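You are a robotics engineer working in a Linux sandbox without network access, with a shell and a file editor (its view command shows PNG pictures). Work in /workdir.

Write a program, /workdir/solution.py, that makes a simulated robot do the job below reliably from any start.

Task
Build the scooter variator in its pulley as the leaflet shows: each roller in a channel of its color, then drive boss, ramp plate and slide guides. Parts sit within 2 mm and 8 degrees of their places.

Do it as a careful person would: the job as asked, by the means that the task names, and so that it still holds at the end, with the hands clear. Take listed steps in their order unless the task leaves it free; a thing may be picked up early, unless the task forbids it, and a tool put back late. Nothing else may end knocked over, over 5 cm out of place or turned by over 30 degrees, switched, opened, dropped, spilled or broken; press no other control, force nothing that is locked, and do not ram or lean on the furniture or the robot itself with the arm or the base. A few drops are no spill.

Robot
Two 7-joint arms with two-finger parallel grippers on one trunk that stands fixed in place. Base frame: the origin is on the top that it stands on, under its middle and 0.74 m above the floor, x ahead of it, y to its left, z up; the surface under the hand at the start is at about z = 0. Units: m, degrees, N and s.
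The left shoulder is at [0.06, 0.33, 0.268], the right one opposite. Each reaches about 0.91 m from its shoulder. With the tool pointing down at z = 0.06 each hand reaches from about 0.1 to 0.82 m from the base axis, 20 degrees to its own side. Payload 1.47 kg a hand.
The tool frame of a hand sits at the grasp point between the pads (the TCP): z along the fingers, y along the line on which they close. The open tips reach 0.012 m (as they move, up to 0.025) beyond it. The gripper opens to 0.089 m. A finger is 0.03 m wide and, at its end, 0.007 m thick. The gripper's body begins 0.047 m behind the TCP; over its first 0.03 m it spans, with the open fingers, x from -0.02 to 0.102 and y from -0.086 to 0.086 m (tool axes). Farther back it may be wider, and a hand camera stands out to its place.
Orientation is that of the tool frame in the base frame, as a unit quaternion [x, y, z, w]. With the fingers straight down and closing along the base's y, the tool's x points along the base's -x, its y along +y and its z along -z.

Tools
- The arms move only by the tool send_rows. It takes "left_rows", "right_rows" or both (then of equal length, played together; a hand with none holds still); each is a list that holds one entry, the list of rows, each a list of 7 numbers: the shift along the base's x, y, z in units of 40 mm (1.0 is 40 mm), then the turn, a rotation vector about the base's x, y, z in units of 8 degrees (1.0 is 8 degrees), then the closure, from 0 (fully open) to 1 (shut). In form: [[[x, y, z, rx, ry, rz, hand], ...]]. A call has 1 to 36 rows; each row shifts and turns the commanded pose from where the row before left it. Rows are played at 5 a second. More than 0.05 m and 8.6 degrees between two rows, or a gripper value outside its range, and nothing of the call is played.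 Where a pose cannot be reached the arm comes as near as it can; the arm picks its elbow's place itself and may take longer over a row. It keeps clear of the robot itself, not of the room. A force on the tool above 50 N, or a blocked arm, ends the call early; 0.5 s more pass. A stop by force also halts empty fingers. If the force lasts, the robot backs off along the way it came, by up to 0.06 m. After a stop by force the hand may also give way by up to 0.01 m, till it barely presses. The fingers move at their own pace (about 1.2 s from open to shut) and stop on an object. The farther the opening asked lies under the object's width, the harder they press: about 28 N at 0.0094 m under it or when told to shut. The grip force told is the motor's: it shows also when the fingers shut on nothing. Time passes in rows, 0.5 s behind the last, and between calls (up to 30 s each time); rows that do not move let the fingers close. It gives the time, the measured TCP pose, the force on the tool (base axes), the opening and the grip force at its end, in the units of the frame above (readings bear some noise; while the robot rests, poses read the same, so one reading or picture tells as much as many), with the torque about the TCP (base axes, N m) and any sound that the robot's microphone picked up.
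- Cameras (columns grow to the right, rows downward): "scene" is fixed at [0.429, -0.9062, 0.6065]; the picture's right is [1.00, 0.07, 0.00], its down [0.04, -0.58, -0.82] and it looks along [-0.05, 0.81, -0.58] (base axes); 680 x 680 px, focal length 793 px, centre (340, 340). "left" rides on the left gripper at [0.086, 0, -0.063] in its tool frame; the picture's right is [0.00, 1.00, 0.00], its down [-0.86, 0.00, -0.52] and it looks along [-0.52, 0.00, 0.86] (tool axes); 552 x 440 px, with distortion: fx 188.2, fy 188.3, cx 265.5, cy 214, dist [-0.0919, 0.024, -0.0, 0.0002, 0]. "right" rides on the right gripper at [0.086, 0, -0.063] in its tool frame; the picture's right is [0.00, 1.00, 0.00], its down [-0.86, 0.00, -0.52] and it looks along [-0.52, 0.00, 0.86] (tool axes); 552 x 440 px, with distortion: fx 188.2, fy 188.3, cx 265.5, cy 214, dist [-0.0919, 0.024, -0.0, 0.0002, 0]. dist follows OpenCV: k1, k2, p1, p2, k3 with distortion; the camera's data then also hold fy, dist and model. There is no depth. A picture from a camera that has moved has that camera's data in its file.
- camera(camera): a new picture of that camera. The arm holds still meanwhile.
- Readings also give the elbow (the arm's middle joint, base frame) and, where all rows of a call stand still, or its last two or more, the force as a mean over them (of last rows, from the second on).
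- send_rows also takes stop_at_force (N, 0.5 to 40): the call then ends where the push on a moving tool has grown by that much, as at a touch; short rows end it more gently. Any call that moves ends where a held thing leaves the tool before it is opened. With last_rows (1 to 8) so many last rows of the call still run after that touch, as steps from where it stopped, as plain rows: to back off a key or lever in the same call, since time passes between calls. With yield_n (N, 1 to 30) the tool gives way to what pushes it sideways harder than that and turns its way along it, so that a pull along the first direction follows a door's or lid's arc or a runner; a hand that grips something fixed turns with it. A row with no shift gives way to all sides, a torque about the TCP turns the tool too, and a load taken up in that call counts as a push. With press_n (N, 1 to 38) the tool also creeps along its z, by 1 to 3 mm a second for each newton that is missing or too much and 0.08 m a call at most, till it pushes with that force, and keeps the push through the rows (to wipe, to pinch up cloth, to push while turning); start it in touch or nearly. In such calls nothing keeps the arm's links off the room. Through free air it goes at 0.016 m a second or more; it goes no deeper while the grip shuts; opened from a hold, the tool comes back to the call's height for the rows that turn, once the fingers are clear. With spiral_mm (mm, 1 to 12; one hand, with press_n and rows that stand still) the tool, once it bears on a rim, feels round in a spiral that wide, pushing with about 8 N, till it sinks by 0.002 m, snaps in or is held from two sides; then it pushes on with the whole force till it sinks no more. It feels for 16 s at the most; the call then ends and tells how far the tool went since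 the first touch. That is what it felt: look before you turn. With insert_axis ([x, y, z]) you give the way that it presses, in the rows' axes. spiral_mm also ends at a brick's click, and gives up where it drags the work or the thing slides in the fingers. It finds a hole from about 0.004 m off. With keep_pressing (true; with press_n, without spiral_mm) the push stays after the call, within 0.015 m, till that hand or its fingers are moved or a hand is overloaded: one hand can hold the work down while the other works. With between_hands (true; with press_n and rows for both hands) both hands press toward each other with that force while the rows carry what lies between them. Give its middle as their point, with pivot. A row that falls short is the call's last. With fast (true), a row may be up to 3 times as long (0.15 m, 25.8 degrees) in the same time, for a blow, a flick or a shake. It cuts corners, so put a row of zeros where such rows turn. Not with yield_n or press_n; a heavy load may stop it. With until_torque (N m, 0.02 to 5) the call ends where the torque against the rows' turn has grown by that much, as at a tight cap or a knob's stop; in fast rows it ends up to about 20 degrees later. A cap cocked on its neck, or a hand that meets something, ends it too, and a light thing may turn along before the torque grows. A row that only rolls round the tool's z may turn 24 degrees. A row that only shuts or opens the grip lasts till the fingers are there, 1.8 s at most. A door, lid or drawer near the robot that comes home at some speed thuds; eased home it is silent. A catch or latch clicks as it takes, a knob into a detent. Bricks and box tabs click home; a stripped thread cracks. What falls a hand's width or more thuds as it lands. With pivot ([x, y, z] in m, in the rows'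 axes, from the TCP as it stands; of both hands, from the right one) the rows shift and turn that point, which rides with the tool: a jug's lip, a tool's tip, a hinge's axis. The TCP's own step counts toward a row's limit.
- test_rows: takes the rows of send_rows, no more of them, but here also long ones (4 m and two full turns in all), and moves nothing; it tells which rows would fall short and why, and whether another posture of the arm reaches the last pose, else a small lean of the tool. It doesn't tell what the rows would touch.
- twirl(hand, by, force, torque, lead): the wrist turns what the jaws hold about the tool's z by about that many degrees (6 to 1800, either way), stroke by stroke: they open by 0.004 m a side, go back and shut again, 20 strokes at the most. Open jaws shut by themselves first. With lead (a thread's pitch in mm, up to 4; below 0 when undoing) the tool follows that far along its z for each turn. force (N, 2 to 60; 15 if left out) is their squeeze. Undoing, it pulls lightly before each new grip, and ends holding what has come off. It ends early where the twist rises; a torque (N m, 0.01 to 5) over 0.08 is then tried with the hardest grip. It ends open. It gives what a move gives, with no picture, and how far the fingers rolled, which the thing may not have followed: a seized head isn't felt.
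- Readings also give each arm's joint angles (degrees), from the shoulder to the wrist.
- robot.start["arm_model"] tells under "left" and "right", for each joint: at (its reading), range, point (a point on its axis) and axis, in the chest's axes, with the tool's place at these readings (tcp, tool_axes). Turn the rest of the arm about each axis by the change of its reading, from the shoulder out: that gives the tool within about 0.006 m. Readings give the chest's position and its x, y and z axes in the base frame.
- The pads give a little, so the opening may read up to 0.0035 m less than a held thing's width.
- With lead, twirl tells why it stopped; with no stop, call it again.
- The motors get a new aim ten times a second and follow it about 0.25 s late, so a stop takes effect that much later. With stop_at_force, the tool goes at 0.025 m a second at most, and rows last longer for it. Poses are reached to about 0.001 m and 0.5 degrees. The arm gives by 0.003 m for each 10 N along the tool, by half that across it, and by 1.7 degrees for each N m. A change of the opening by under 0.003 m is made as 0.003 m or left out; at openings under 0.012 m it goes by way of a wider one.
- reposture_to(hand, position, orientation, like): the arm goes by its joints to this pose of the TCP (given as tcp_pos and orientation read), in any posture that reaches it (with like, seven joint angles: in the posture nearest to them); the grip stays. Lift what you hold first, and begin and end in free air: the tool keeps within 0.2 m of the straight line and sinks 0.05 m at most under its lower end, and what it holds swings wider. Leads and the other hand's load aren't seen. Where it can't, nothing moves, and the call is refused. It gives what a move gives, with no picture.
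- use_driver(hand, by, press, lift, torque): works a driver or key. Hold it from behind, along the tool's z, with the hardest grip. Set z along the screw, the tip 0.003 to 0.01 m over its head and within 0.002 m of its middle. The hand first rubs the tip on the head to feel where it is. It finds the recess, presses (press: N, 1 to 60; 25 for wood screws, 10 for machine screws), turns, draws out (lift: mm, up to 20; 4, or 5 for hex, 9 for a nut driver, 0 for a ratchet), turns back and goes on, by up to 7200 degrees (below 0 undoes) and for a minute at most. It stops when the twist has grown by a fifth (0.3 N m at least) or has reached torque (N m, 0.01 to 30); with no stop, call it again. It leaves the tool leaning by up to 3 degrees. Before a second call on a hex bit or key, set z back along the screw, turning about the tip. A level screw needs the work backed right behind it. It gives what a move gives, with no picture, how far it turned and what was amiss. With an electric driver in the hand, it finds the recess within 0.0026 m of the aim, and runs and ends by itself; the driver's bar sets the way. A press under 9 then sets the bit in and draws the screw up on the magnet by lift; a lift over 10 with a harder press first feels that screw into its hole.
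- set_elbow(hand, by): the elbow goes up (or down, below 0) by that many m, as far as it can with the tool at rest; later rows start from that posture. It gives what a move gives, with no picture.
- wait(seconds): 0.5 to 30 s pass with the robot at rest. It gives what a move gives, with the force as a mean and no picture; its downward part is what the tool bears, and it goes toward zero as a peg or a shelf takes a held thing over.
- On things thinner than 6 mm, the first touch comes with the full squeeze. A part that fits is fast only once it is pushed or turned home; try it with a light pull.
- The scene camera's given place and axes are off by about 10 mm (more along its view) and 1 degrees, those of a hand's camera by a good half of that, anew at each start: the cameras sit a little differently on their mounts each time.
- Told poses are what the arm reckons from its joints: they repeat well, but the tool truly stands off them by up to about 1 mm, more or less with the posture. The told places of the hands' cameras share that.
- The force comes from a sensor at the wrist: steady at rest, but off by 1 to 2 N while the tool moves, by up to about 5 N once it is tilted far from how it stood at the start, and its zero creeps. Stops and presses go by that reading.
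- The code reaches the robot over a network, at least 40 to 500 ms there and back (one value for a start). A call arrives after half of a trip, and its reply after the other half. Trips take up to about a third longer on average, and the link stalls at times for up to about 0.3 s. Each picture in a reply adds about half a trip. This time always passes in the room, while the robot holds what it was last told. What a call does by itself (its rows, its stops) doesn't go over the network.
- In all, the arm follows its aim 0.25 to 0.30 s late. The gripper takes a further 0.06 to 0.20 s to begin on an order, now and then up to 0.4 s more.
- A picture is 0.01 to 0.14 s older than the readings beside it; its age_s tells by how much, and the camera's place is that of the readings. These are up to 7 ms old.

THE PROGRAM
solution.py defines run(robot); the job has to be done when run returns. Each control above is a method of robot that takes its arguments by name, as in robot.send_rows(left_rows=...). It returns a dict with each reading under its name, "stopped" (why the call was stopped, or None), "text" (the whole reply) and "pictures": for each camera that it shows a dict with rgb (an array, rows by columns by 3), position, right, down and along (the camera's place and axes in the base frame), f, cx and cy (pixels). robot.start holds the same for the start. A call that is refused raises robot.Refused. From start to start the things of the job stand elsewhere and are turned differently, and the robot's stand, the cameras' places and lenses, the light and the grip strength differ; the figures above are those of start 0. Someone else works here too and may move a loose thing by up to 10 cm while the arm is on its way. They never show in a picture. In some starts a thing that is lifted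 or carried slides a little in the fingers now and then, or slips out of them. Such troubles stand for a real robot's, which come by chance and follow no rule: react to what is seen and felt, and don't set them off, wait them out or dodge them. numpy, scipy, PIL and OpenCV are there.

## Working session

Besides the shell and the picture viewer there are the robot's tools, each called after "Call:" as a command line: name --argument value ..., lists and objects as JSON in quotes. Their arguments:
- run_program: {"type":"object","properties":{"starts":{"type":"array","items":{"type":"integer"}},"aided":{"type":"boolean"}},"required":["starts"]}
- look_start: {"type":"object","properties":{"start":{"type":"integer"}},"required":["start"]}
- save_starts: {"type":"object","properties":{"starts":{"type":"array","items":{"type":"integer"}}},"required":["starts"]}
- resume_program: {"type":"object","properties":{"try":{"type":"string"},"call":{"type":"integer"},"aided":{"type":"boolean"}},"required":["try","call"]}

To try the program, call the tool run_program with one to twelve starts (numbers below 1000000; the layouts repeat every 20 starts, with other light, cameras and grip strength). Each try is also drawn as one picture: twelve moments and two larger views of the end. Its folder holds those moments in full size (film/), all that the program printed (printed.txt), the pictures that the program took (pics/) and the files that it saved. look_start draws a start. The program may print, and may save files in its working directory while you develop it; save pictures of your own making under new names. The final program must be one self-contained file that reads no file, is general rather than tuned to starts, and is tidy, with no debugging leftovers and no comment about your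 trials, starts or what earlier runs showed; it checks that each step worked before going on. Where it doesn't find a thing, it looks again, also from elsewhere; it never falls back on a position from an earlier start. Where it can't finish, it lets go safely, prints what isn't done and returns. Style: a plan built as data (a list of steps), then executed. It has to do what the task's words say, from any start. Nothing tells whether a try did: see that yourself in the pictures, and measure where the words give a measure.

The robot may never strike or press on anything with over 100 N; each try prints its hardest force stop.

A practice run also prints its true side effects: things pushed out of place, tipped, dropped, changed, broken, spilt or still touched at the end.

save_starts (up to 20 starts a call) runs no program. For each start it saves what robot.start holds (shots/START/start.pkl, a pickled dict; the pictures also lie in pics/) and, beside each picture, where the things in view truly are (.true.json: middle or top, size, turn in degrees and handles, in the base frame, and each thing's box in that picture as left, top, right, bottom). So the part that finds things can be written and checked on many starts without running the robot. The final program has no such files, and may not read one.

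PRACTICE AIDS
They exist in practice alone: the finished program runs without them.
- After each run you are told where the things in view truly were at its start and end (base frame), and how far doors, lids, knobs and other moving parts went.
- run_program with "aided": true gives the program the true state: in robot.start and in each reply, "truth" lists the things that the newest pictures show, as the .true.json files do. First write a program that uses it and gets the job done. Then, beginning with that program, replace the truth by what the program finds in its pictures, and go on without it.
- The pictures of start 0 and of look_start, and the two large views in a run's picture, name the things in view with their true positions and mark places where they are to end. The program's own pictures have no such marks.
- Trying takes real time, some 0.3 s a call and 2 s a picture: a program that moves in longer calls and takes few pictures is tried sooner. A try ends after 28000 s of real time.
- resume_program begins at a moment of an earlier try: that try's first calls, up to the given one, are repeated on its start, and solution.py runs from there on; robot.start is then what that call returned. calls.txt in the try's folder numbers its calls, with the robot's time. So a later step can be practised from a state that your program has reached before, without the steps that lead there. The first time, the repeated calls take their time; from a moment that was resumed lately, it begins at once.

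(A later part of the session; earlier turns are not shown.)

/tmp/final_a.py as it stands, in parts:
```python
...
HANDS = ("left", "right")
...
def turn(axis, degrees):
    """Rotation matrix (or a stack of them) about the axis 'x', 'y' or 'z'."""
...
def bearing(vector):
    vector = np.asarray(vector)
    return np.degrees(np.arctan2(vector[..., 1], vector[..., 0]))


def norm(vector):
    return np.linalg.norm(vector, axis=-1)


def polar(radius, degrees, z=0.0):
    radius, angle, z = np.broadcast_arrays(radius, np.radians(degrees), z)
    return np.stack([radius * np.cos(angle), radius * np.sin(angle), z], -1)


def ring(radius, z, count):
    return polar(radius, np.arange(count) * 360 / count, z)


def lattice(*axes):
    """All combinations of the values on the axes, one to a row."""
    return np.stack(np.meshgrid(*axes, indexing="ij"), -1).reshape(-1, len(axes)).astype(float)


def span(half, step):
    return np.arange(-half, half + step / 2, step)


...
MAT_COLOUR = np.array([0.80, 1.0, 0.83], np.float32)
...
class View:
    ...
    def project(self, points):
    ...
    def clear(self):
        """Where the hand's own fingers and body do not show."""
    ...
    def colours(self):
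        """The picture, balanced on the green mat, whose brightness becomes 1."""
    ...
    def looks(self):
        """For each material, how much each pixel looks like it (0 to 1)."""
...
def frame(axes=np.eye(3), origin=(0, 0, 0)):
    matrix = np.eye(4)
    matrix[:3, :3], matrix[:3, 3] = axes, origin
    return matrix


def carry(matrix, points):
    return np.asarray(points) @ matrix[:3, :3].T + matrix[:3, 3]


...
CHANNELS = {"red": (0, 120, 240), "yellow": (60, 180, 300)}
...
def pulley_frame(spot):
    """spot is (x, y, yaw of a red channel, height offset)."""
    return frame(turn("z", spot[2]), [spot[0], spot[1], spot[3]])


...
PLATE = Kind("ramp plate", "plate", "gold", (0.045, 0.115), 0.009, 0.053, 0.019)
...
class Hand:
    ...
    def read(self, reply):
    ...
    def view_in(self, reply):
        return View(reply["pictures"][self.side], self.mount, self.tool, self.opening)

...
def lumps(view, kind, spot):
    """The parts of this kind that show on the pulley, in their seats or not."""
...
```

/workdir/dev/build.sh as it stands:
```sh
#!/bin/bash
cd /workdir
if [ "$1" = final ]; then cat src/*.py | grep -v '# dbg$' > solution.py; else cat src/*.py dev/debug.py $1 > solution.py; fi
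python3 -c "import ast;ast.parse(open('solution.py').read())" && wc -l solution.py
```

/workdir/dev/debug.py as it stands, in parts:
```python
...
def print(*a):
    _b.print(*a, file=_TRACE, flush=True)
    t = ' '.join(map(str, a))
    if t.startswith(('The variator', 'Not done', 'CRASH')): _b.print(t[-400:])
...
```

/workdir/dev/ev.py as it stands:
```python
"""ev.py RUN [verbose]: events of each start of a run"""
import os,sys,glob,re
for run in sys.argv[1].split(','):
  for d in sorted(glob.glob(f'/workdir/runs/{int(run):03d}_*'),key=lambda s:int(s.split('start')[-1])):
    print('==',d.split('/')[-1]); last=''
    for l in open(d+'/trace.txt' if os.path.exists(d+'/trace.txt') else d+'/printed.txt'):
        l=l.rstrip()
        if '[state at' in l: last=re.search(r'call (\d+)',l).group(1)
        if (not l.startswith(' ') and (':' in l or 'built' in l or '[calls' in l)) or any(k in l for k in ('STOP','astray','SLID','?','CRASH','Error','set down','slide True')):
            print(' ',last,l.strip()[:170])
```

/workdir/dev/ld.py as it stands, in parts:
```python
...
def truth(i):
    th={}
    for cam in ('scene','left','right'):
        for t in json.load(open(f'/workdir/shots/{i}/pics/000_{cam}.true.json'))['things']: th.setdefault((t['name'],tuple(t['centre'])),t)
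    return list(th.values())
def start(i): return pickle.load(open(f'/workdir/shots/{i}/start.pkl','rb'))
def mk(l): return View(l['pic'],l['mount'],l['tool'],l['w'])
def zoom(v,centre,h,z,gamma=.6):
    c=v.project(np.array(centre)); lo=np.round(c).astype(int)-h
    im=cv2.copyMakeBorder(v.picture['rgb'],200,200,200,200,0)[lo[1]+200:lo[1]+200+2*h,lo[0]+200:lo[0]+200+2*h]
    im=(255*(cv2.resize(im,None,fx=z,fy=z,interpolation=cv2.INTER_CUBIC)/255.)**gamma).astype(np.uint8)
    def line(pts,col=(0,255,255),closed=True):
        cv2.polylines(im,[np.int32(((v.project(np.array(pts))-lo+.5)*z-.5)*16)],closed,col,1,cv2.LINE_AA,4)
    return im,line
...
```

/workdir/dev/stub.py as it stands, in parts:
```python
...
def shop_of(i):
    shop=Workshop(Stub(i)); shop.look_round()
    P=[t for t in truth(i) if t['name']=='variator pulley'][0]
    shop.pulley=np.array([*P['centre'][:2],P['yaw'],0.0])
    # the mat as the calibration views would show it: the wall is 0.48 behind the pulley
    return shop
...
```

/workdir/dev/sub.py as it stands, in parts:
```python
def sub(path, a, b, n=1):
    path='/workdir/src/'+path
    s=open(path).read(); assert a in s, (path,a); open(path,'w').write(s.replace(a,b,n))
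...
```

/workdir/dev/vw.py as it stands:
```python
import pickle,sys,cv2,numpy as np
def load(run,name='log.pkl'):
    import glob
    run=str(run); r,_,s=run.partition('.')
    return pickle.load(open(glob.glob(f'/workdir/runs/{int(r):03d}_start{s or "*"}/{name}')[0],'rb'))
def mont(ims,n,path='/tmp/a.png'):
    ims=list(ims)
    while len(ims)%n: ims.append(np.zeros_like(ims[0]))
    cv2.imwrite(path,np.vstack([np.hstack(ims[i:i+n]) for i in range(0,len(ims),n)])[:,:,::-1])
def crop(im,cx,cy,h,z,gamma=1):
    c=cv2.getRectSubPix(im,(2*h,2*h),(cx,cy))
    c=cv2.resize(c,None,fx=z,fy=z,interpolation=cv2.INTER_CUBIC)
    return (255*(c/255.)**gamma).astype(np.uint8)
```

```bash
cd /workdir; python3 dev/ev.py 56 | cut -c1-120 | head -60; grep -n -B2 'roller?' runs/056_start100/trace.txt | grep -o 'pic [0-9]* [a-z]*' | tr '\n' ' '
```

```text
== 056_start100
  4 [call 49 STOP] stopped in row 4 (right hand): the held thing left the tool; the commanded pose is now the measured o
  4 red roller at 0 degrees: the red roller slipped out of the fingers
  152 set down [ 0.36  -0.418  0.03  90.    42.   ] [-0.1  0.6  1.8]
  179 [pic 33 seat_straight] held [-0.4  0.1  2.5] tilt 90 SLID
  216 roller? [0.31 0.83 0.  ]
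  250 [pic 44 seat_straight] held [-2.   0.7  1. ] tilt 90 SLID
  250 roller? [0.56 0.64 0.  ]
  250 roller? [0.31 0.77 0.  ]
  250 roller? [0.29 0.8  0.  ]
  250 roller? [0.62 0.66 0.  ]
  250 astray yellow roller [-31.3   0.5  41. ]
  286 yellow roller at 180 degrees: the right hand finds no way
  286 roller? [0.3  0.83 0.  ]
  286 roller? [0.34 0.8  0.  ]
  286 roller? [0.61 0.65 0.  ]
  286 astray yellow roller [15.3 26.9 41. ]
  286 roller? [0.61 0.61 0.  ]
  298 yellow roller at 60 degrees: the yellow roller is not where it was seen
  407 yellow roller at 180 degrees: the yellow roller is not where it was seen
  497 yellow roller at 60 degrees: the yellow roller is not where it was seen
  585 yellow roller at 60 degrees: the yellow roller is not where it was seen
  674 yellow roller at 60 degrees: the yellow roller is not where it was seen
  763 yellow roller at 180 degrees: the yellow roller is not where it was seen
  852 yellow roller at 180 degrees: the yellow roller is not where it was seen
  942 yellow roller at 180 degrees: the yellow roller cannot be grasped
  1035 yellow roller at 60 degrees: the yellow roller is not where it was seen
  1124 yellow roller at 60 degrees: the yellow roller is not where it was seen
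  1213 yellow roller at 60 degrees: the yellow roller is not where it was seen
  1304 yellow roller at 180 degrees: the yellow roller is not where it was seen
  1385 yellow roller at 180 degrees: the yellow roller is not where it was seen
  1464 yellow roller at 180 degrees: the yellow roller cannot be grasped
  1555 yellow roller at 60 degrees: no yellow roller is in reach
  1669 [call 1705 STOP] stopped in row 12 (right hand): the held thing left the tool; the commanded pose is now the meas
  1669 ramp plate: the ramp plate slipped out of the fingers
  1669 astray ramp plate [  1.4 -65.3  56. ]
  1714 ramp plate: the ramp plate is not where it was seen
  1714 astray ramp plate [  0.9 -65.8  56. ]
  1720 ramp plate: the ramp plate is not where it was seen
  1720 astray ramp plate [ -0.8 -65.8  56. ]
  1726 ramp plate: the ramp plate is not where it was seen
  1726 astray ramp plate [  0.9 -65.8  56. ]
  1732 ramp plate: the ramp plate is not where it was seen
  1732 astray ramp plate [  1.2 -65.7  56. ]
  1738 ramp plate: the ramp plate is not where it was seen
  1738 astray ramp plate [  1.5 -64.9  56. ]
  1744 ramp plate: the ramp plate is not where it was seen
  1744 astray ramp plate [  1.1 -65.9  56. ]
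  1750 ramp plate: the ramp plate is not where it was seen
  1750 astray ramp plate [ -0.7 -65.7  56. ]
  1756 ramp plate: the ramp plate is not where it was seen
  1756 astray ramp plate [  0.9 -65.5  56. ]
  1762 set down [ 0.128 -0.1    0.04   0.    42.   ] [-0.5 -0.2 -2.8]
  1762 boss? 0.11061947 0.84070796
  1839 [call 1858 STOP] stopped in row 11 (left hand): the held thing left the tool; the commanded pose is now the measu
  1839 slide guide at 30 degrees: the slide guide slipped out of the fingers
  1956 The variator is built.
  1956 [calls 2026]
== 056_start102
  106 set down [  0.355   0.448   0.033 300.      0.   ] [ 0.4 -0.3 -2.6]
pic 39 review pic 45 review pic 46 review pic 49 review pic 50 review 
```

```bash
cd /workdir; cat > /tmp/p.py <<'P'
exec(open('/workdir/dev/ld.py').read())
L=load('56.100')
ims=[]
for i in (39,45,46,49):
    l=L[i]; v=mk(l); spot=L[i+1]['pulley']
    im,line=zoom(v,[*spot[:2],0.04],70,3,1.0)
    for a in CHANNELS['yellow']:
        seat=pulley_frame(spot)@frame(turn('z',a))
        angle, across = lattice(np.radians([-48, -25, 0, 25]), [-0.005, 0, 0.005]).T
        top = carry(seat, np.column_stack([0.030 + 0.01 * np.sin(angle), across, 0.036 + 0.01 * np.cos(angle)]))
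        line(top[:3],(255,0,255),False)
    ims.append(im)
for i in (39,45,46,49):
    l=L[i]; v=mk(l); spot=L[i+1]['pulley']
    v.picture=dict(v.picture); m=np.dstack([v.looks['yellow'],v.looks['gold'],v.looks['gold']]); v.picture['rgb']=np.uint8(255*m)
    ims.append(zoom(v,[*spot[:2],0.04],70,3,1.0)[0])
mont(ims,4)
for t in L[49]['truth']:
    if 'roller' in t['name']:
        d=carry(np.linalg.inv(pulley_frame(L[50]['pulley'])),t['centre']); print(t['name'],(norm(d[:2])*1000).round(1),bearing(d).round(),d[2])
P
python3 /tmp/p.py
```

```text
red roller 28.5 -0.0 0.03628515818190732
yellow roller 28.6 -61.0 0.03628515818190732
red roller 29.4 -121.0 0.03628515818190732
yellow roller 28.6 61.0 0.03628515818190732
red roller 29.1 121.0 0.03628515818190732
yellow roller 28.7 180.0 0.03628515818190732
roller rest 224.7 38.0 0.007285158181907321
```

View /tmp/a.png

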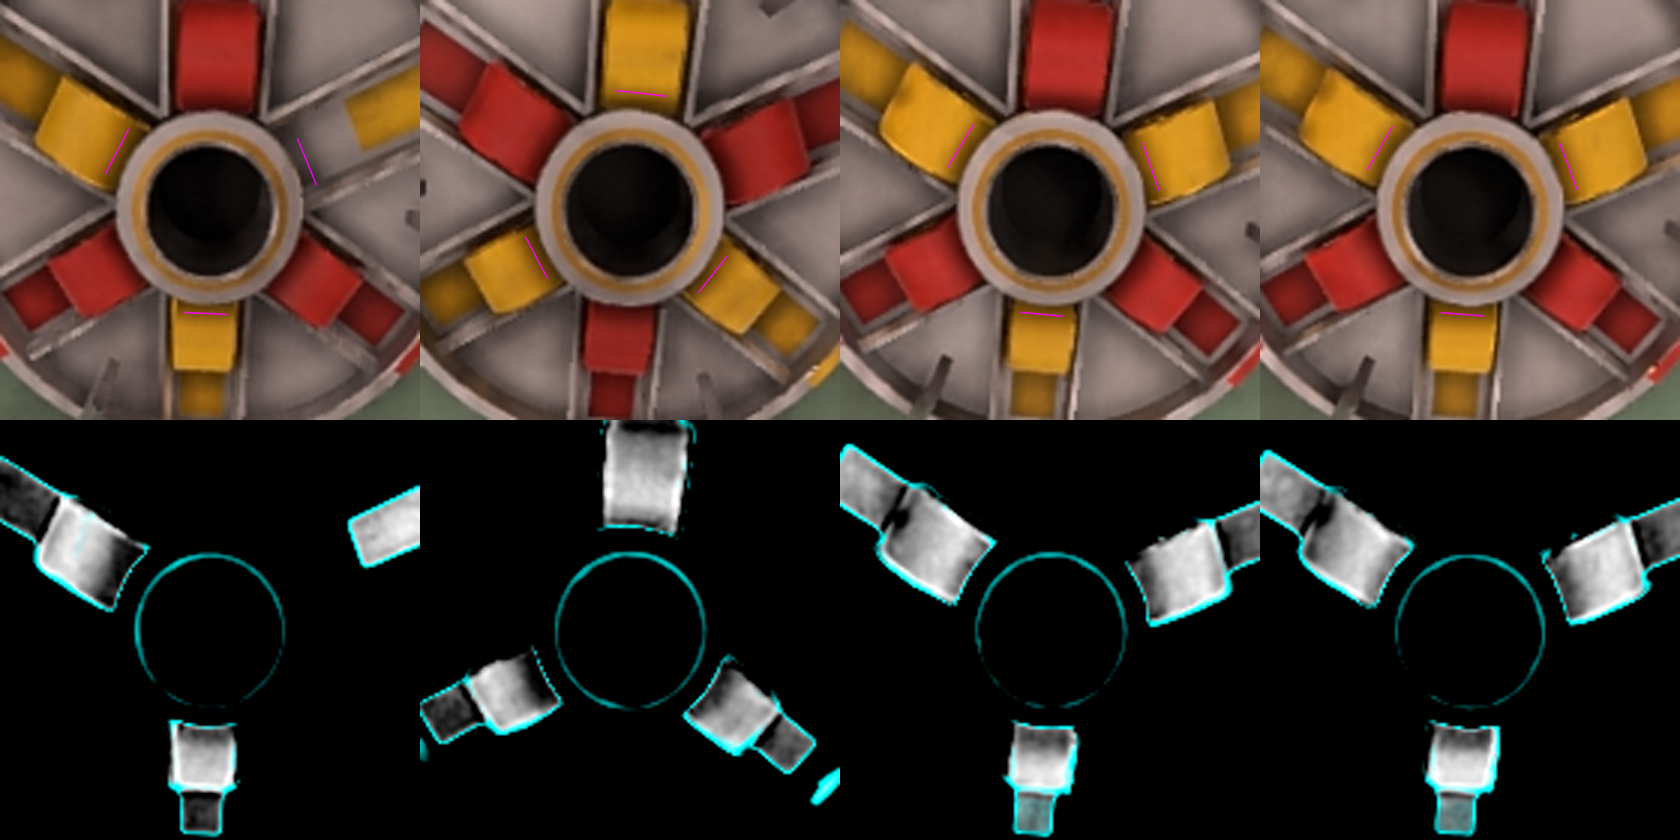

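```bash
cd /workdir; cat > /tmp/p.py <<'P'
exec(open('/workdir/dev/ld.py').read())
import os
def stats(l):
    v=mk(l); rgb=v.picture['rgb'].astype(np.float32)
    red, green, blue = np.moveaxis(cv2.blur(rgb, (5, 5)), -1, 0)
    greenish = (green > 1.1 * red) & (green > blue) & (green < 1.6 * np.minimum(red, blue))
    p=l['pulley']; 
    px=np.rint(v.project(ring(0.1,0,60)+[*p[:2],0])).astype(int); ok=((px>0)&(px<v.size-1)).all(1); px=px[ok]; px=px[v.clear[px[:,1],px[:,0]]]
    mat=np.median(rgb[px[:,1],px[:,0]],0)
    g=np.median(rgb[greenish],0) if greenish.any() else np.ones(3)
    out=[greenish.mean(),g[0]/g[1],g[2]/g[1],mat[0]/mat[1],mat[2]/mat[1]]
    def col(pts):
        px=np.rint(v.project(np.array(pts))).astype(int); c=np.median(v.colours[px[:,1],px[:,0]],0)+0.02; return [c[0]/c[1],c[2]/c[1]]
    F=pulley_frame(p)
    out+=col(carry(F,polar(0.029,CHANNELS['yellow'],0.046)))+col(carry(F,polar(0.029,CHANNELS['red'],0.046)))+col(carry(F,ring(0.0185,0.046,12)))
    return np.array(out)
print('greenish, its r/g b/g | true mat r/g b/g | yellow r,b | red r,b | hub r,b')
for d in sorted(glob.glob('/workdir/runs/0*')):
    n=int(d.split('/')[-1][:3])
    if n not in (38,39,40,45,56) or not os.path.exists(d+'/log.pkl'): continue
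    L=pickle.load(open(d+'/log.pkl','rb'))
    c=[l for l in L if l['tag']=='review' and l['done'] in (6,7)]
    for side in HANDS:
        cc=[l for l in c if l['side']==side]
        if cc: print(d[-12:],side[0],stats(cc[0]).round(2))
P
python3 /tmp/p.py
```

```text
greenish, its r/g b/g | true mat r/g b/g | yellow r,b | red r,b | hub r,b
/038_start25 l [0.44 0.86 0.75 0.87 0.76 1.26 0.19 3.71 0.86 1.01 1.02]
/038_start25 r [0.49 0.83 0.76 0.83 0.76 1.25 0.29 2.97 0.89 1.02 0.97]
/038_start27 l [0.42 0.89 0.77 0.89 0.77 1.24 0.23 3.15 0.9  1.02 0.96]
/038_start28 l [0.48 0.82 0.8  0.83 0.79 1.28 0.21 3.54 0.88 1.04 0.98]
/038_start29 l [0.52 0.8  0.81 0.81 0.82 1.27 0.23 3.32 0.9  1.02 1.  ]
/038_start35 l [0.47 0.77 0.84 0.77 0.84 1.3  0.28 3.04 0.91 1.02 0.98]
/038_start39 l [0.49 0.79 0.82 0.81 0.83 1.29 0.25 3.21 0.86 1.03 1.01]
/039_start20 r [0.53 0.81 0.83 0.82 0.83 1.28 0.33 2.81 0.9  1.1  0.96]
/039_start21 l [0.5  0.79 0.79 0.79 0.8  1.29 0.29 3.19 0.88 1.02 0.98]
/039_start22 l [0.53 0.77 0.89 0.77 0.89 1.28 0.29 2.99 0.91 1.02 0.96]
/039_start23 l [0.47 0.81 0.85 0.82 0.86 1.26 0.27 3.04 0.88 1.04 0.94]
/039_start32 l [0.56 0.78 0.88 0.8  0.89 1.29 0.31 3.2  0.95 1.03 0.95]
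/039_start32 r [0.54 0.81 0.82 0.81 0.82 1.26 0.17 3.48 0.79 1.02 0.99]
/039_start33 r [0.55 0.81 0.83 0.81 0.82 1.26 0.29 3.01 0.89 1.01 0.95]
/039_start34 r [0.5  0.85 0.78 0.85 0.79 1.24 0.22 3.14 0.86 1.03 0.99]
/039_start37 l [0.51 0.82 0.81 0.84 0.8  1.29 0.31 2.88 0.9  1.01 0.99]
/040_start20 r [0.53 0.81 0.83 0.82 0.83 1.29 0.32 2.83 0.94 1.04 0.97]
/040_start24 l [0.51 0.82 0.81 0.83 0.81 1.28 0.32 2.83 0.91 1.03 0.92]
/040_start26 l [0.52 0.78 0.88 0.8  0.88 1.28 0.29 3.02 0.92 1.03 0.96]
/040_start30 l [0.56 0.77 0.89 0.78 0.89 1.3  0.37 2.64 0.92 1.03 0.97]
/040_start31 l [0.56 0.78 0.88 0.79 0.89 1.31 0.23 3.21 0.85 1.04 0.91]
/040_start36 r [0.45 0.78 0.85 0.77 0.85 1.25 0.25 3.22 0.9  1.03 0.94]
/040_start48 l [0.46 0.81 0.79 0.8  0.77 1.27 0.18 3.17 0.9  1.03 0.99]
/040_start53 r [0.54 0.83 0.77 0.84 0.78 1.27 0.27 2.99 0.89 1.02 0.98]
/045_start41 l [0.48 0.85 0.82 0.85 0.82 1.24 0.3  2.88 0.93 1.   0.98]
/045_start42 l [0.52 0.82 0.77 0.83 0.77 1.28 0.31 2.93 0.9  1.04 0.92]
/045_start46 l [0.51 0.83 0.82 0.85 0.83 1.28 0.29 3.17 0.92 1.01 1.01]
/045_start47 l [0.49 0.76 0.87 0.75 0.88 1.28 0.23 3.25 0.9  1.05 0.95]
056_start100 l [0.58 0.81 0.83 0.82 0.84 1.26 0.27 2.96 0.91 1.02 0.98]
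056_start100 r [0.01 0.91 0.79 0.92 0.79 1.45 0.25 3.72 0.86 1.15 0.95]
056_start102 l [0.53 0.87 0.8  0.88 0.8  1.25 0.26 3.1  0.91 1.01 0.99]
```

Call:
save_starts --starts '[5000,5001,5002,5003,5004,5005,5006,5007,5008,5009,5010,5011,5012,5013,5014,5015,5016,5017,5018,5019]'

```text
shots/5000: start.pkl, pics/000_scene.true.json, pics/000_right.true.json, pics/000_left.true.json
shots/5001: start.pkl, pics/000_scene.true.json, pics/000_right.true.json, pics/000_left.true.json
shots/5002: start.pkl, pics/000_scene.true.json, pics/000_right.true.json, pics/000_left.true.json
shots/5003: start.pkl, pics/000_scene.true.json, pics/000_right.true.json, pics/000_left.true.json
shots/5004: start.pkl, pics/000_scene.true.json, pics/000_right.true.json, pics/000_left.true.json
shots/5005: start.pkl, pics/000_scene.true.json, pics/000_right.true.json, pics/000_left.true.json
shots/5006: start.pkl, pics/000_scene.true.json, pics/000_right.true.json, pics/000_left.true.json
shots/5007: start.pkl, pics/000_scene.true.json, pics/000_right.true.json, pics/000_left.true.json
shots/5008: start.pkl, pics/000_scene.true.json, pics/000_right.true.json, pics/000_left.true.json
shots/5009: start.pkl, pics/000_scene.true.json, pics/000_right.true.json, pics/000_left.true.json
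shots/5010: start.pkl, pics/000_scene.true.json, pics/000_right.true.json, pics/000_left.true.json
shots/5011: start.pkl, pics/000_scene.true.json, pics/000_right.true.json, pics/000_left.true.json
shots/5012: start.pkl, pics/000_scene.true.json, pics/000_right.true.json, pics/000_left.true.json
shots/5013: start.pkl, pics/000_scene.true.json, pics/000_right.true.json, pics/000_left.true.json
shots/5014: start.pkl, pics/000_scene.true.json, pics/000_right.true.json, pics/000_left.true.json
shots/5015: start.pkl, pics/000_scene.true.json, pics/000_right.true.json, pics/000_left.true.json
shots/5016: start.pkl, pics/000_scene.true.json, pics/000_right.true.json, pics/000_left.true.json
shots/5017: start.pkl, pics/000_scene.true.json, pics/000_right.true.json, pics/000_left.true.json
shots/5018: start.pkl, pics/000_scene.true.json, pics/000_right.true.json, pics/000_left.true.json
shots/5019: start.pkl, pics/000_scene.true.json, pics/000_right.true.json, pics/000_left.true.json
```

Call:
save_starts --starts '[5020,5021,5022,5023,5024,5025,5026,5027,5028,5029,5030,5031,5032,5033,5034,5035,5036,5037,5038,5039]'

```text
shots/5020: start.pkl, pics/000_scene.true.json, pics/000_right.true.json, pics/000_left.true.json
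shots/5021: start.pkl, pics/000_scene.true.json, pics/000_right.true.json, pics/000_left.true.json
shots/5022: start.pkl, pics/000_scene.true.json, pics/000_right.true.json, pics/000_left.true.json
shots/5023: start.pkl, pics/000_scene.true.json, pics/000_right.true.json, pics/000_left.true.json
shots/5024: start.pkl, pics/000_scene.true.json, pics/000_right.true.json, pics/000_left.true.json
shots/5025: start.pkl, pics/000_scene.true.json, pics/000_right.true.json, pics/000_left.true.json
shots/5026: start.pkl, pics/000_scene.true.json, pics/000_right.true.json, pics/000_left.true.json
shots/5027: start.pkl, pics/000_scene.true.json, pics/000_right.true.json, pics/000_left.true.json
shots/5028: start.pkl, pics/000_scene.true.json, pics/000_right.true.json, pics/000_left.true.json
shots/5029: start.pkl, pics/000_scene.true.json, pics/000_right.true.json, pics/000_left.true.json
shots/5030: start.pkl, pics/000_scene.true.json, pics/000_right.true.json, pics/000_left.true.json
shots/5031: start.pkl, pics/000_scene.true.json, pics/000_right.true.json, pics/000_left.true.json
shots/5032: start.pkl, pics/000_scene.true.json, pics/000_right.true.json, pics/000_left.true.json
shots/5033: start.pkl, pics/000_scene.true.json, pics/000_right.true.json, pics/000_left.true.json
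shots/5034: start.pkl, pics/000_scene.true.json, pics/000_right.true.json, pics/000_left.true.json
shots/5035: start.pkl, pics/000_scene.true.json, pics/000_right.true.json, pics/000_left.true.json
shots/5036: start.pkl, pics/000_scene.true.json, pics/000_right.true.json, pics/000_left.true.json
shots/5037: start.pkl, pics/000_scene.true.json, pics/000_right.true.json, pics/000_left.true.json
shots/5038: start.pkl, pics/000_scene.true.json, pics/000_right.true.json, pics/000_left.true.json
shots/5039: start.pkl, pics/000_scene.true.json, pics/000_right.true.json, pics/000_left.true.json
```

Call:
save_starts --starts '[5040,5041,5042,5043,5044,5045,5046,5047,5048,5049,5050,5051,5052,5053,5054,5055,5056,5057,5058,5059]'

```text
shots/5040: start.pkl, pics/000_scene.true.json, pics/000_right.true.json, pics/000_left.true.json
shots/5041: start.pkl, pics/000_scene.true.json, pics/000_right.true.json, pics/000_left.true.json
shots/5042: start.pkl, pics/000_scene.true.json, pics/000_right.true.json, pics/000_left.true.json
shots/5043: start.pkl, pics/000_scene.true.json, pics/000_right.true.json, pics/000_left.true.json
shots/5044: start.pkl, pics/000_scene.true.json, pics/000_right.true.json, pics/000_left.true.json
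shots/5045: start.pkl, pics/000_scene.true.json, pics/000_right.true.json, pics/000_left.true.json
shots/5046: start.pkl, pics/000_scene.true.json, pics/000_right.true.json, pics/000_left.true.json
shots/5047: start.pkl, pics/000_scene.true.json, pics/000_right.true.json, pics/000_left.true.json
shots/5048: start.pkl, pics/000_scene.true.json, pics/000_right.true.json, pics/000_left.true.json
shots/5049: start.pkl, pics/000_scene.true.json, pics/000_right.true.json, pics/000_left.true.json
shots/5050: start.pkl, pics/000_scene.true.json, pics/000_right.true.json, pics/000_left.true.json
shots/5051: start.pkl, pics/000_scene.true.json, pics/000_right.true.json, pics/000_left.true.json
shots/5052: start.pkl, pics/000_scene.true.json, pics/000_right.true.json, pics/000_left.true.json
shots/5053: start.pkl, pics/000_scene.true.json, pics/000_right.true.json, pics/000_left.true.json
shots/5054: start.pkl, pics/000_scene.true.json, pics/000_right.true.json, pics/000_left.true.json
shots/5055: start.pkl, pics/000_scene.true.json, pics/000_right.true.json, pics/000_left.true.json
shots/5056: start.pkl, pics/000_scene.true.json, pics/000_right.true.json, pics/000_left.true.json
shots/5057: start.pkl, pics/000_scene.true.json, pics/000_right.true.json, pics/000_left.true.json
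shots/5058: start.pkl, pics/000_scene.true.json, pics/000_right.true.json, pics/000_left.true.json
shots/5059: start.pkl, pics/000_scene.true.json, pics/000_right.true.json, pics/000_left.true.json
```

```bash
cd /workdir; cat > dev/cast.py <<'P'
exec(open('/workdir/dev/ld.py').read())
import os
rows=[]
for d in sorted(os.listdir('shots'),key=int):
    s=start(int(d)); P=[t for t in truth(int(d)) if t['name']=='variator pulley']
    if not P: continue
    for side in HANDS:
        class R: start=s
        h=Hand(R,side); v=h.view_in(s); rgb=cv2.blur(v.picture['rgb'].astype(np.float32),(5,5))
        pts=lattice(np.arange(0.1,0.45,0.01),span(0.4,0.01),[0])
        px=np.rint(v.project(pts)).astype(int); px=px[((px>0)&(px<v.size-1)).all(1)]; px=px[v.clear[px[:,1],px[:,0]]]
        if len(px)<300: continue
        c=rgb[px[:,1],px[:,0]]+1; q=np.log(c[:,[0,2]]/c[:,1:2])
        H,a,b=np.histogram2d(*q.T,bins=60,range=[[-.6,.6]]*2); H=cv2.GaussianBlur(H,(0,0),1); i,j=np.unravel_index(H.argmax(),H.shape)
        k=norm(q-[a[i]+.01,b[j]+.01])<0.05; m=np.exp(np.median(q[k],0))
        bal=np.median(v.colours[px[k,1],px[k,0]],0)
        rows.append((int(d),side=='right',*m,np.median(c[k,1]),k.mean(),*(bal/MAT_COLOUR)))
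X=np.array(rows); X=X[X[:,5]>0.3]
print(len(X)); 
for name,val in (('r/g',X[:,2]),('b/g',X[:,3]),('r*b',X[:,2]*X[:,3]),('r/b',X[:,2]/X[:,3]),('green',X[:,4])): print(name,np.percentile(val,[0,2,10,50,90,98,100]).round(3))
err=np.hypot(X[:,6]/X[:,7]-1,X[:,8]/X[:,7]-1)
print(X[np.argsort(-err)[:8]].round(2))
P
python3 dev/cast.py
```

```text
160
r/g [0.654 0.714 0.765 0.804 0.842 0.855 0.871]
b/g [0.761 0.769 0.784 0.821 0.865 0.903 0.916]
r*b [0.599 0.624 0.638 0.657 0.679 0.699 0.713]
r/b [0.714 0.795 0.887 0.982 1.063 1.095 1.142]
green [ 80.24   89.152 100.838 115.49  135.8   143.808 160.9  ]
[[5010.      0.      0.71    0.89  109.88    0.59    0.93    0.95    0.92]
 [  11.      0.      0.77    0.85  141.92    0.55    0.87    0.89    0.86]
 [5008.      0.      0.8     0.81  114.76    0.6     0.84    0.86    0.83]
 [5004.      0.      0.78    0.83  141.76    0.54    0.91    0.92    0.89]
 [5002.      0.      0.77    0.84  110.4     0.63    0.92    0.93    0.91]
 [  16.      1.      0.82    0.78  124.08    0.44    0.89    0.87    0.87]
 [5007.      0.      0.82    0.8   100.96    0.6     0.87    0.86    0.88]
 [5001.      0.      0.75    0.86  132.48    0.69    0.93    0.95    0.93]]
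```

```bash
cd /workdir; python3 - <<'P'
exec(open('/workdir/dev/sub.py').read())
sub('20_view.py','''        greenish = (green > 1.1 * red) & (green > blue) & (green < 1.6 * np.minimum(red, blue))
''','''        greenish = (green ** 2 > 1.2 * red * blue) & (green < 1.75 * np.minimum(red, blue)) \\
            & (red < 1.35 * blue) & (blue < 1.55 * red) & (green > 25)
''')
P
cat > /tmp/p.py <<'P'
exec(open('/workdir/dev/ld.py').read())
import os
R=[]
for d in sorted(glob.glob('/workdir/runs/0*')):
    n=int(d.split('/')[-1][:3])
    if n not in (38,40,56) or not os.path.exists(d+'/log.pkl'): continue
    L=pickle.load(open(d+'/log.pkl','rb'))
    for i,l in list(enumerate(L))[::2]:
        rgb=l['pic']['rgb'].astype(np.float32); red, green, blue = np.moveaxis(cv2.blur(rgb, (5, 5)), -1, 0)
        a=(green > 1.1 * red) & (green > blue) & (green < 1.6 * np.minimum(red, blue))
        b=(green ** 2 > 1.2 * red * blue) & (green < 1.75 * np.minimum(red, blue)) & (red < 1.35 * blue) & (blue < 1.55 * red) & (green > 25)
        ma=np.median(rgb[a],0) if a.any() else np.ones(3); mb=np.median(rgb[b],0)
        R.append((d[-12:],i,l['side'][0],a.mean(),b.mean(),ma[0]/ma[1],mb[0]/mb[1],ma[2]/ma[1],mb[2]/mb[1],ma[1],mb[1]))
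X=np.array([r[3:] for r in R]); k=np.array([not(r[0].endswith('start100') and r[2]=='r') for r in R])
print('least share new',X[:,1].min(), 'r/g',X[:,3].min(),X[:,3].max(),'r*b',(X[:,3]*X[:,5]).max(),'r/b',(X[:,3]/X[:,5]).max())
print('diffs',np.percentile(abs(X[k,2]-X[k,3]),[50,99,100]),np.percentile(abs(X[k,4]-X[k,5]),[50,99,100]),np.percentile(X[k,7]/X[k,6],[0,1,50,99,100]))
print('start100 right',np.percentile(X[~k][:,[0,1,3,5]],[0,50,100],axis=0).round(2))
P
python3 /tmp/p.py
cat > /tmp/q.py <<'P'
exec(open('/workdir/dev/ld.py').read())
L=load('56.100')
idx=[i for i,l in enumerate(L) if 1705<l['call']<1775]
print([(i,L[i]['tag'],L[i]['side']) for i in idx])
ims=[]
for i in idx:
    l=L[i]; v=mk(l)
    if l['tag'] in('examine',) and len(ims)<2 or i==idx[1]:
        print(i,[(p.position*1000).round() for p in lumps(v,PLATE,l['pulley'])],[ (t['centre'],t['tilt']) for t in l['truth'] if t['name']=='ramp plate'],l['pulley'])
        ims.append(np.vstack([v.picture['rgb'],np.uint8(255*np.dstack([v.looks['gold']*v.clear]*3))]))
mont(ims,3)
P
python3 /tmp/q.py
```

```text
least share new 0.21404808959156785 r/g 0.737500011920929 0.9380530714988708 r*b 0.7490909211202101 r/b 1.1910112470091183
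diffs [0.00178137 0.01683756 0.06838769] [0.00171536 0.01109879 0.0145101 ] [0.95833333 0.97888889 1.         1.01774749 1.16455696]
start100 right [[0.   0.32 0.91 0.78]
 [0.01 0.49 0.93 0.79]
 [0.07 0.74 0.94 0.8 ]]
[(262, 'free_hand', 'right'), (263, 'review', 'right'), (264, 'examine', 'right'), (265, 'review', 'right'), (266, 'examine', 'right'), (267, 'review', 'right'), (268, 'examine', 'right'), (269, 'review', 'right'), (270, 'examine', 'right'), (271, 'review', 'right'), (272, 'examine', 'right'), (273, 'review', 'right'), (274, 'examine', 'right'), (275, 'review', 'right'), (276, 'examine', 'right'), (277, 'review', 'right'), (278, 'examine', 'right'), (279, 'review', 'right')]
263 [array([ 420., -227.,   56.])] [([0.438, -0.224, 0.043], 43)] [ 0.3571327  -0.20934434 73.83798887 -0.00015038]
264 [array([ 426., -225.,   56.])] [([0.438, -0.224, 0.043], 43)] [ 0.35675446 -0.20847881 74.07372614 -0.00023576]
```

View /tmp/a.png

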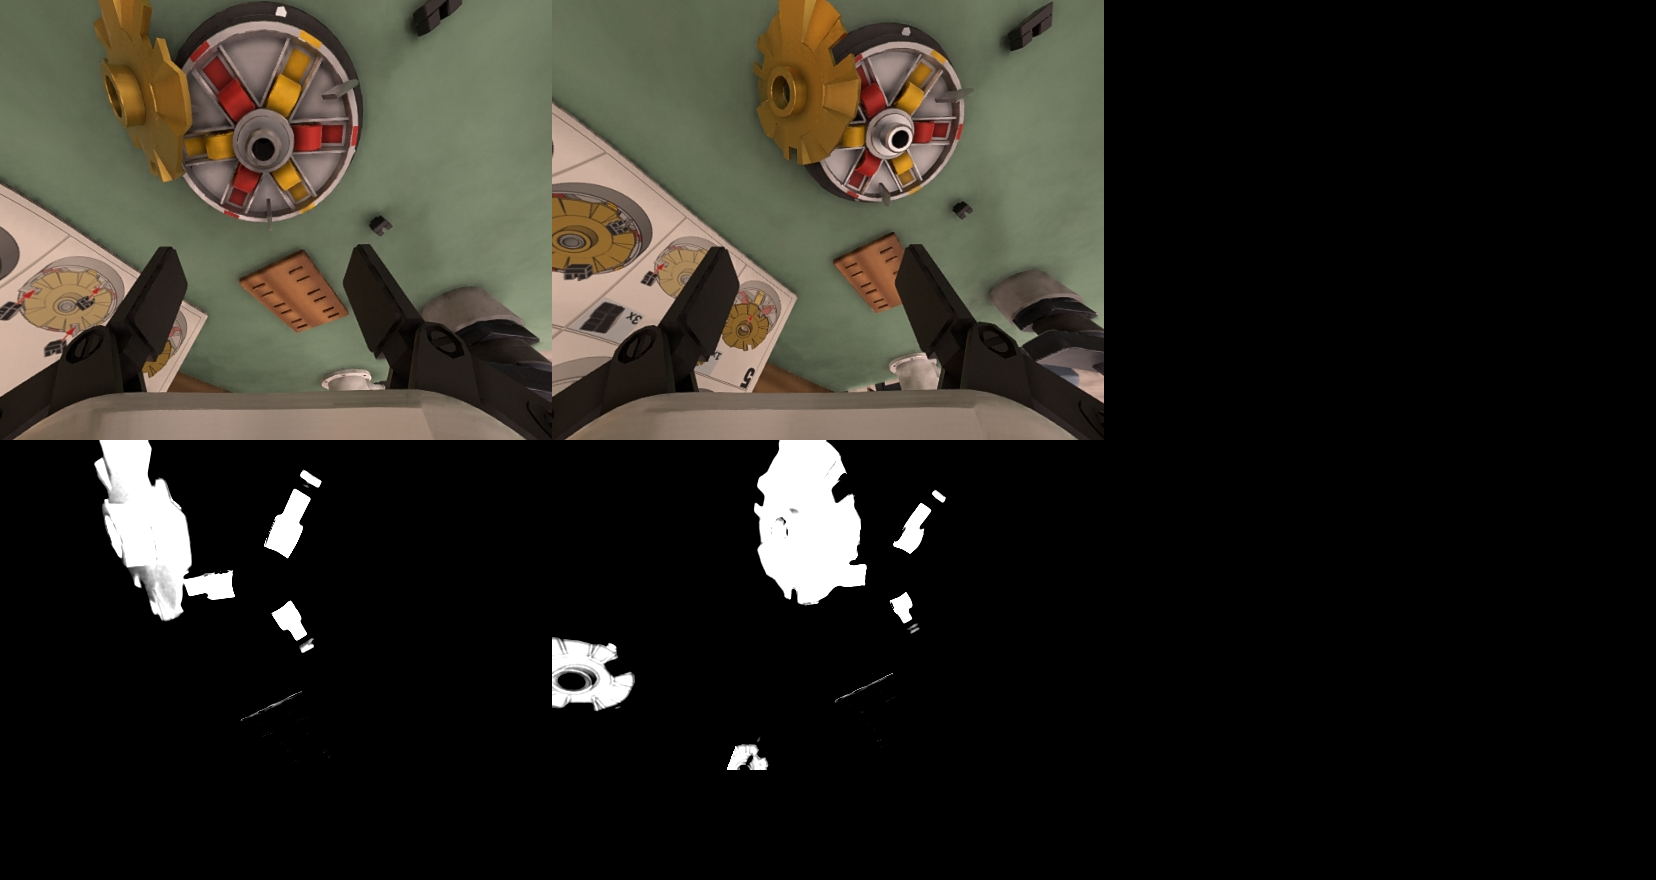

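```bash
cd /workdir; dev/build.sh
```

```text
2127 solution.py
```

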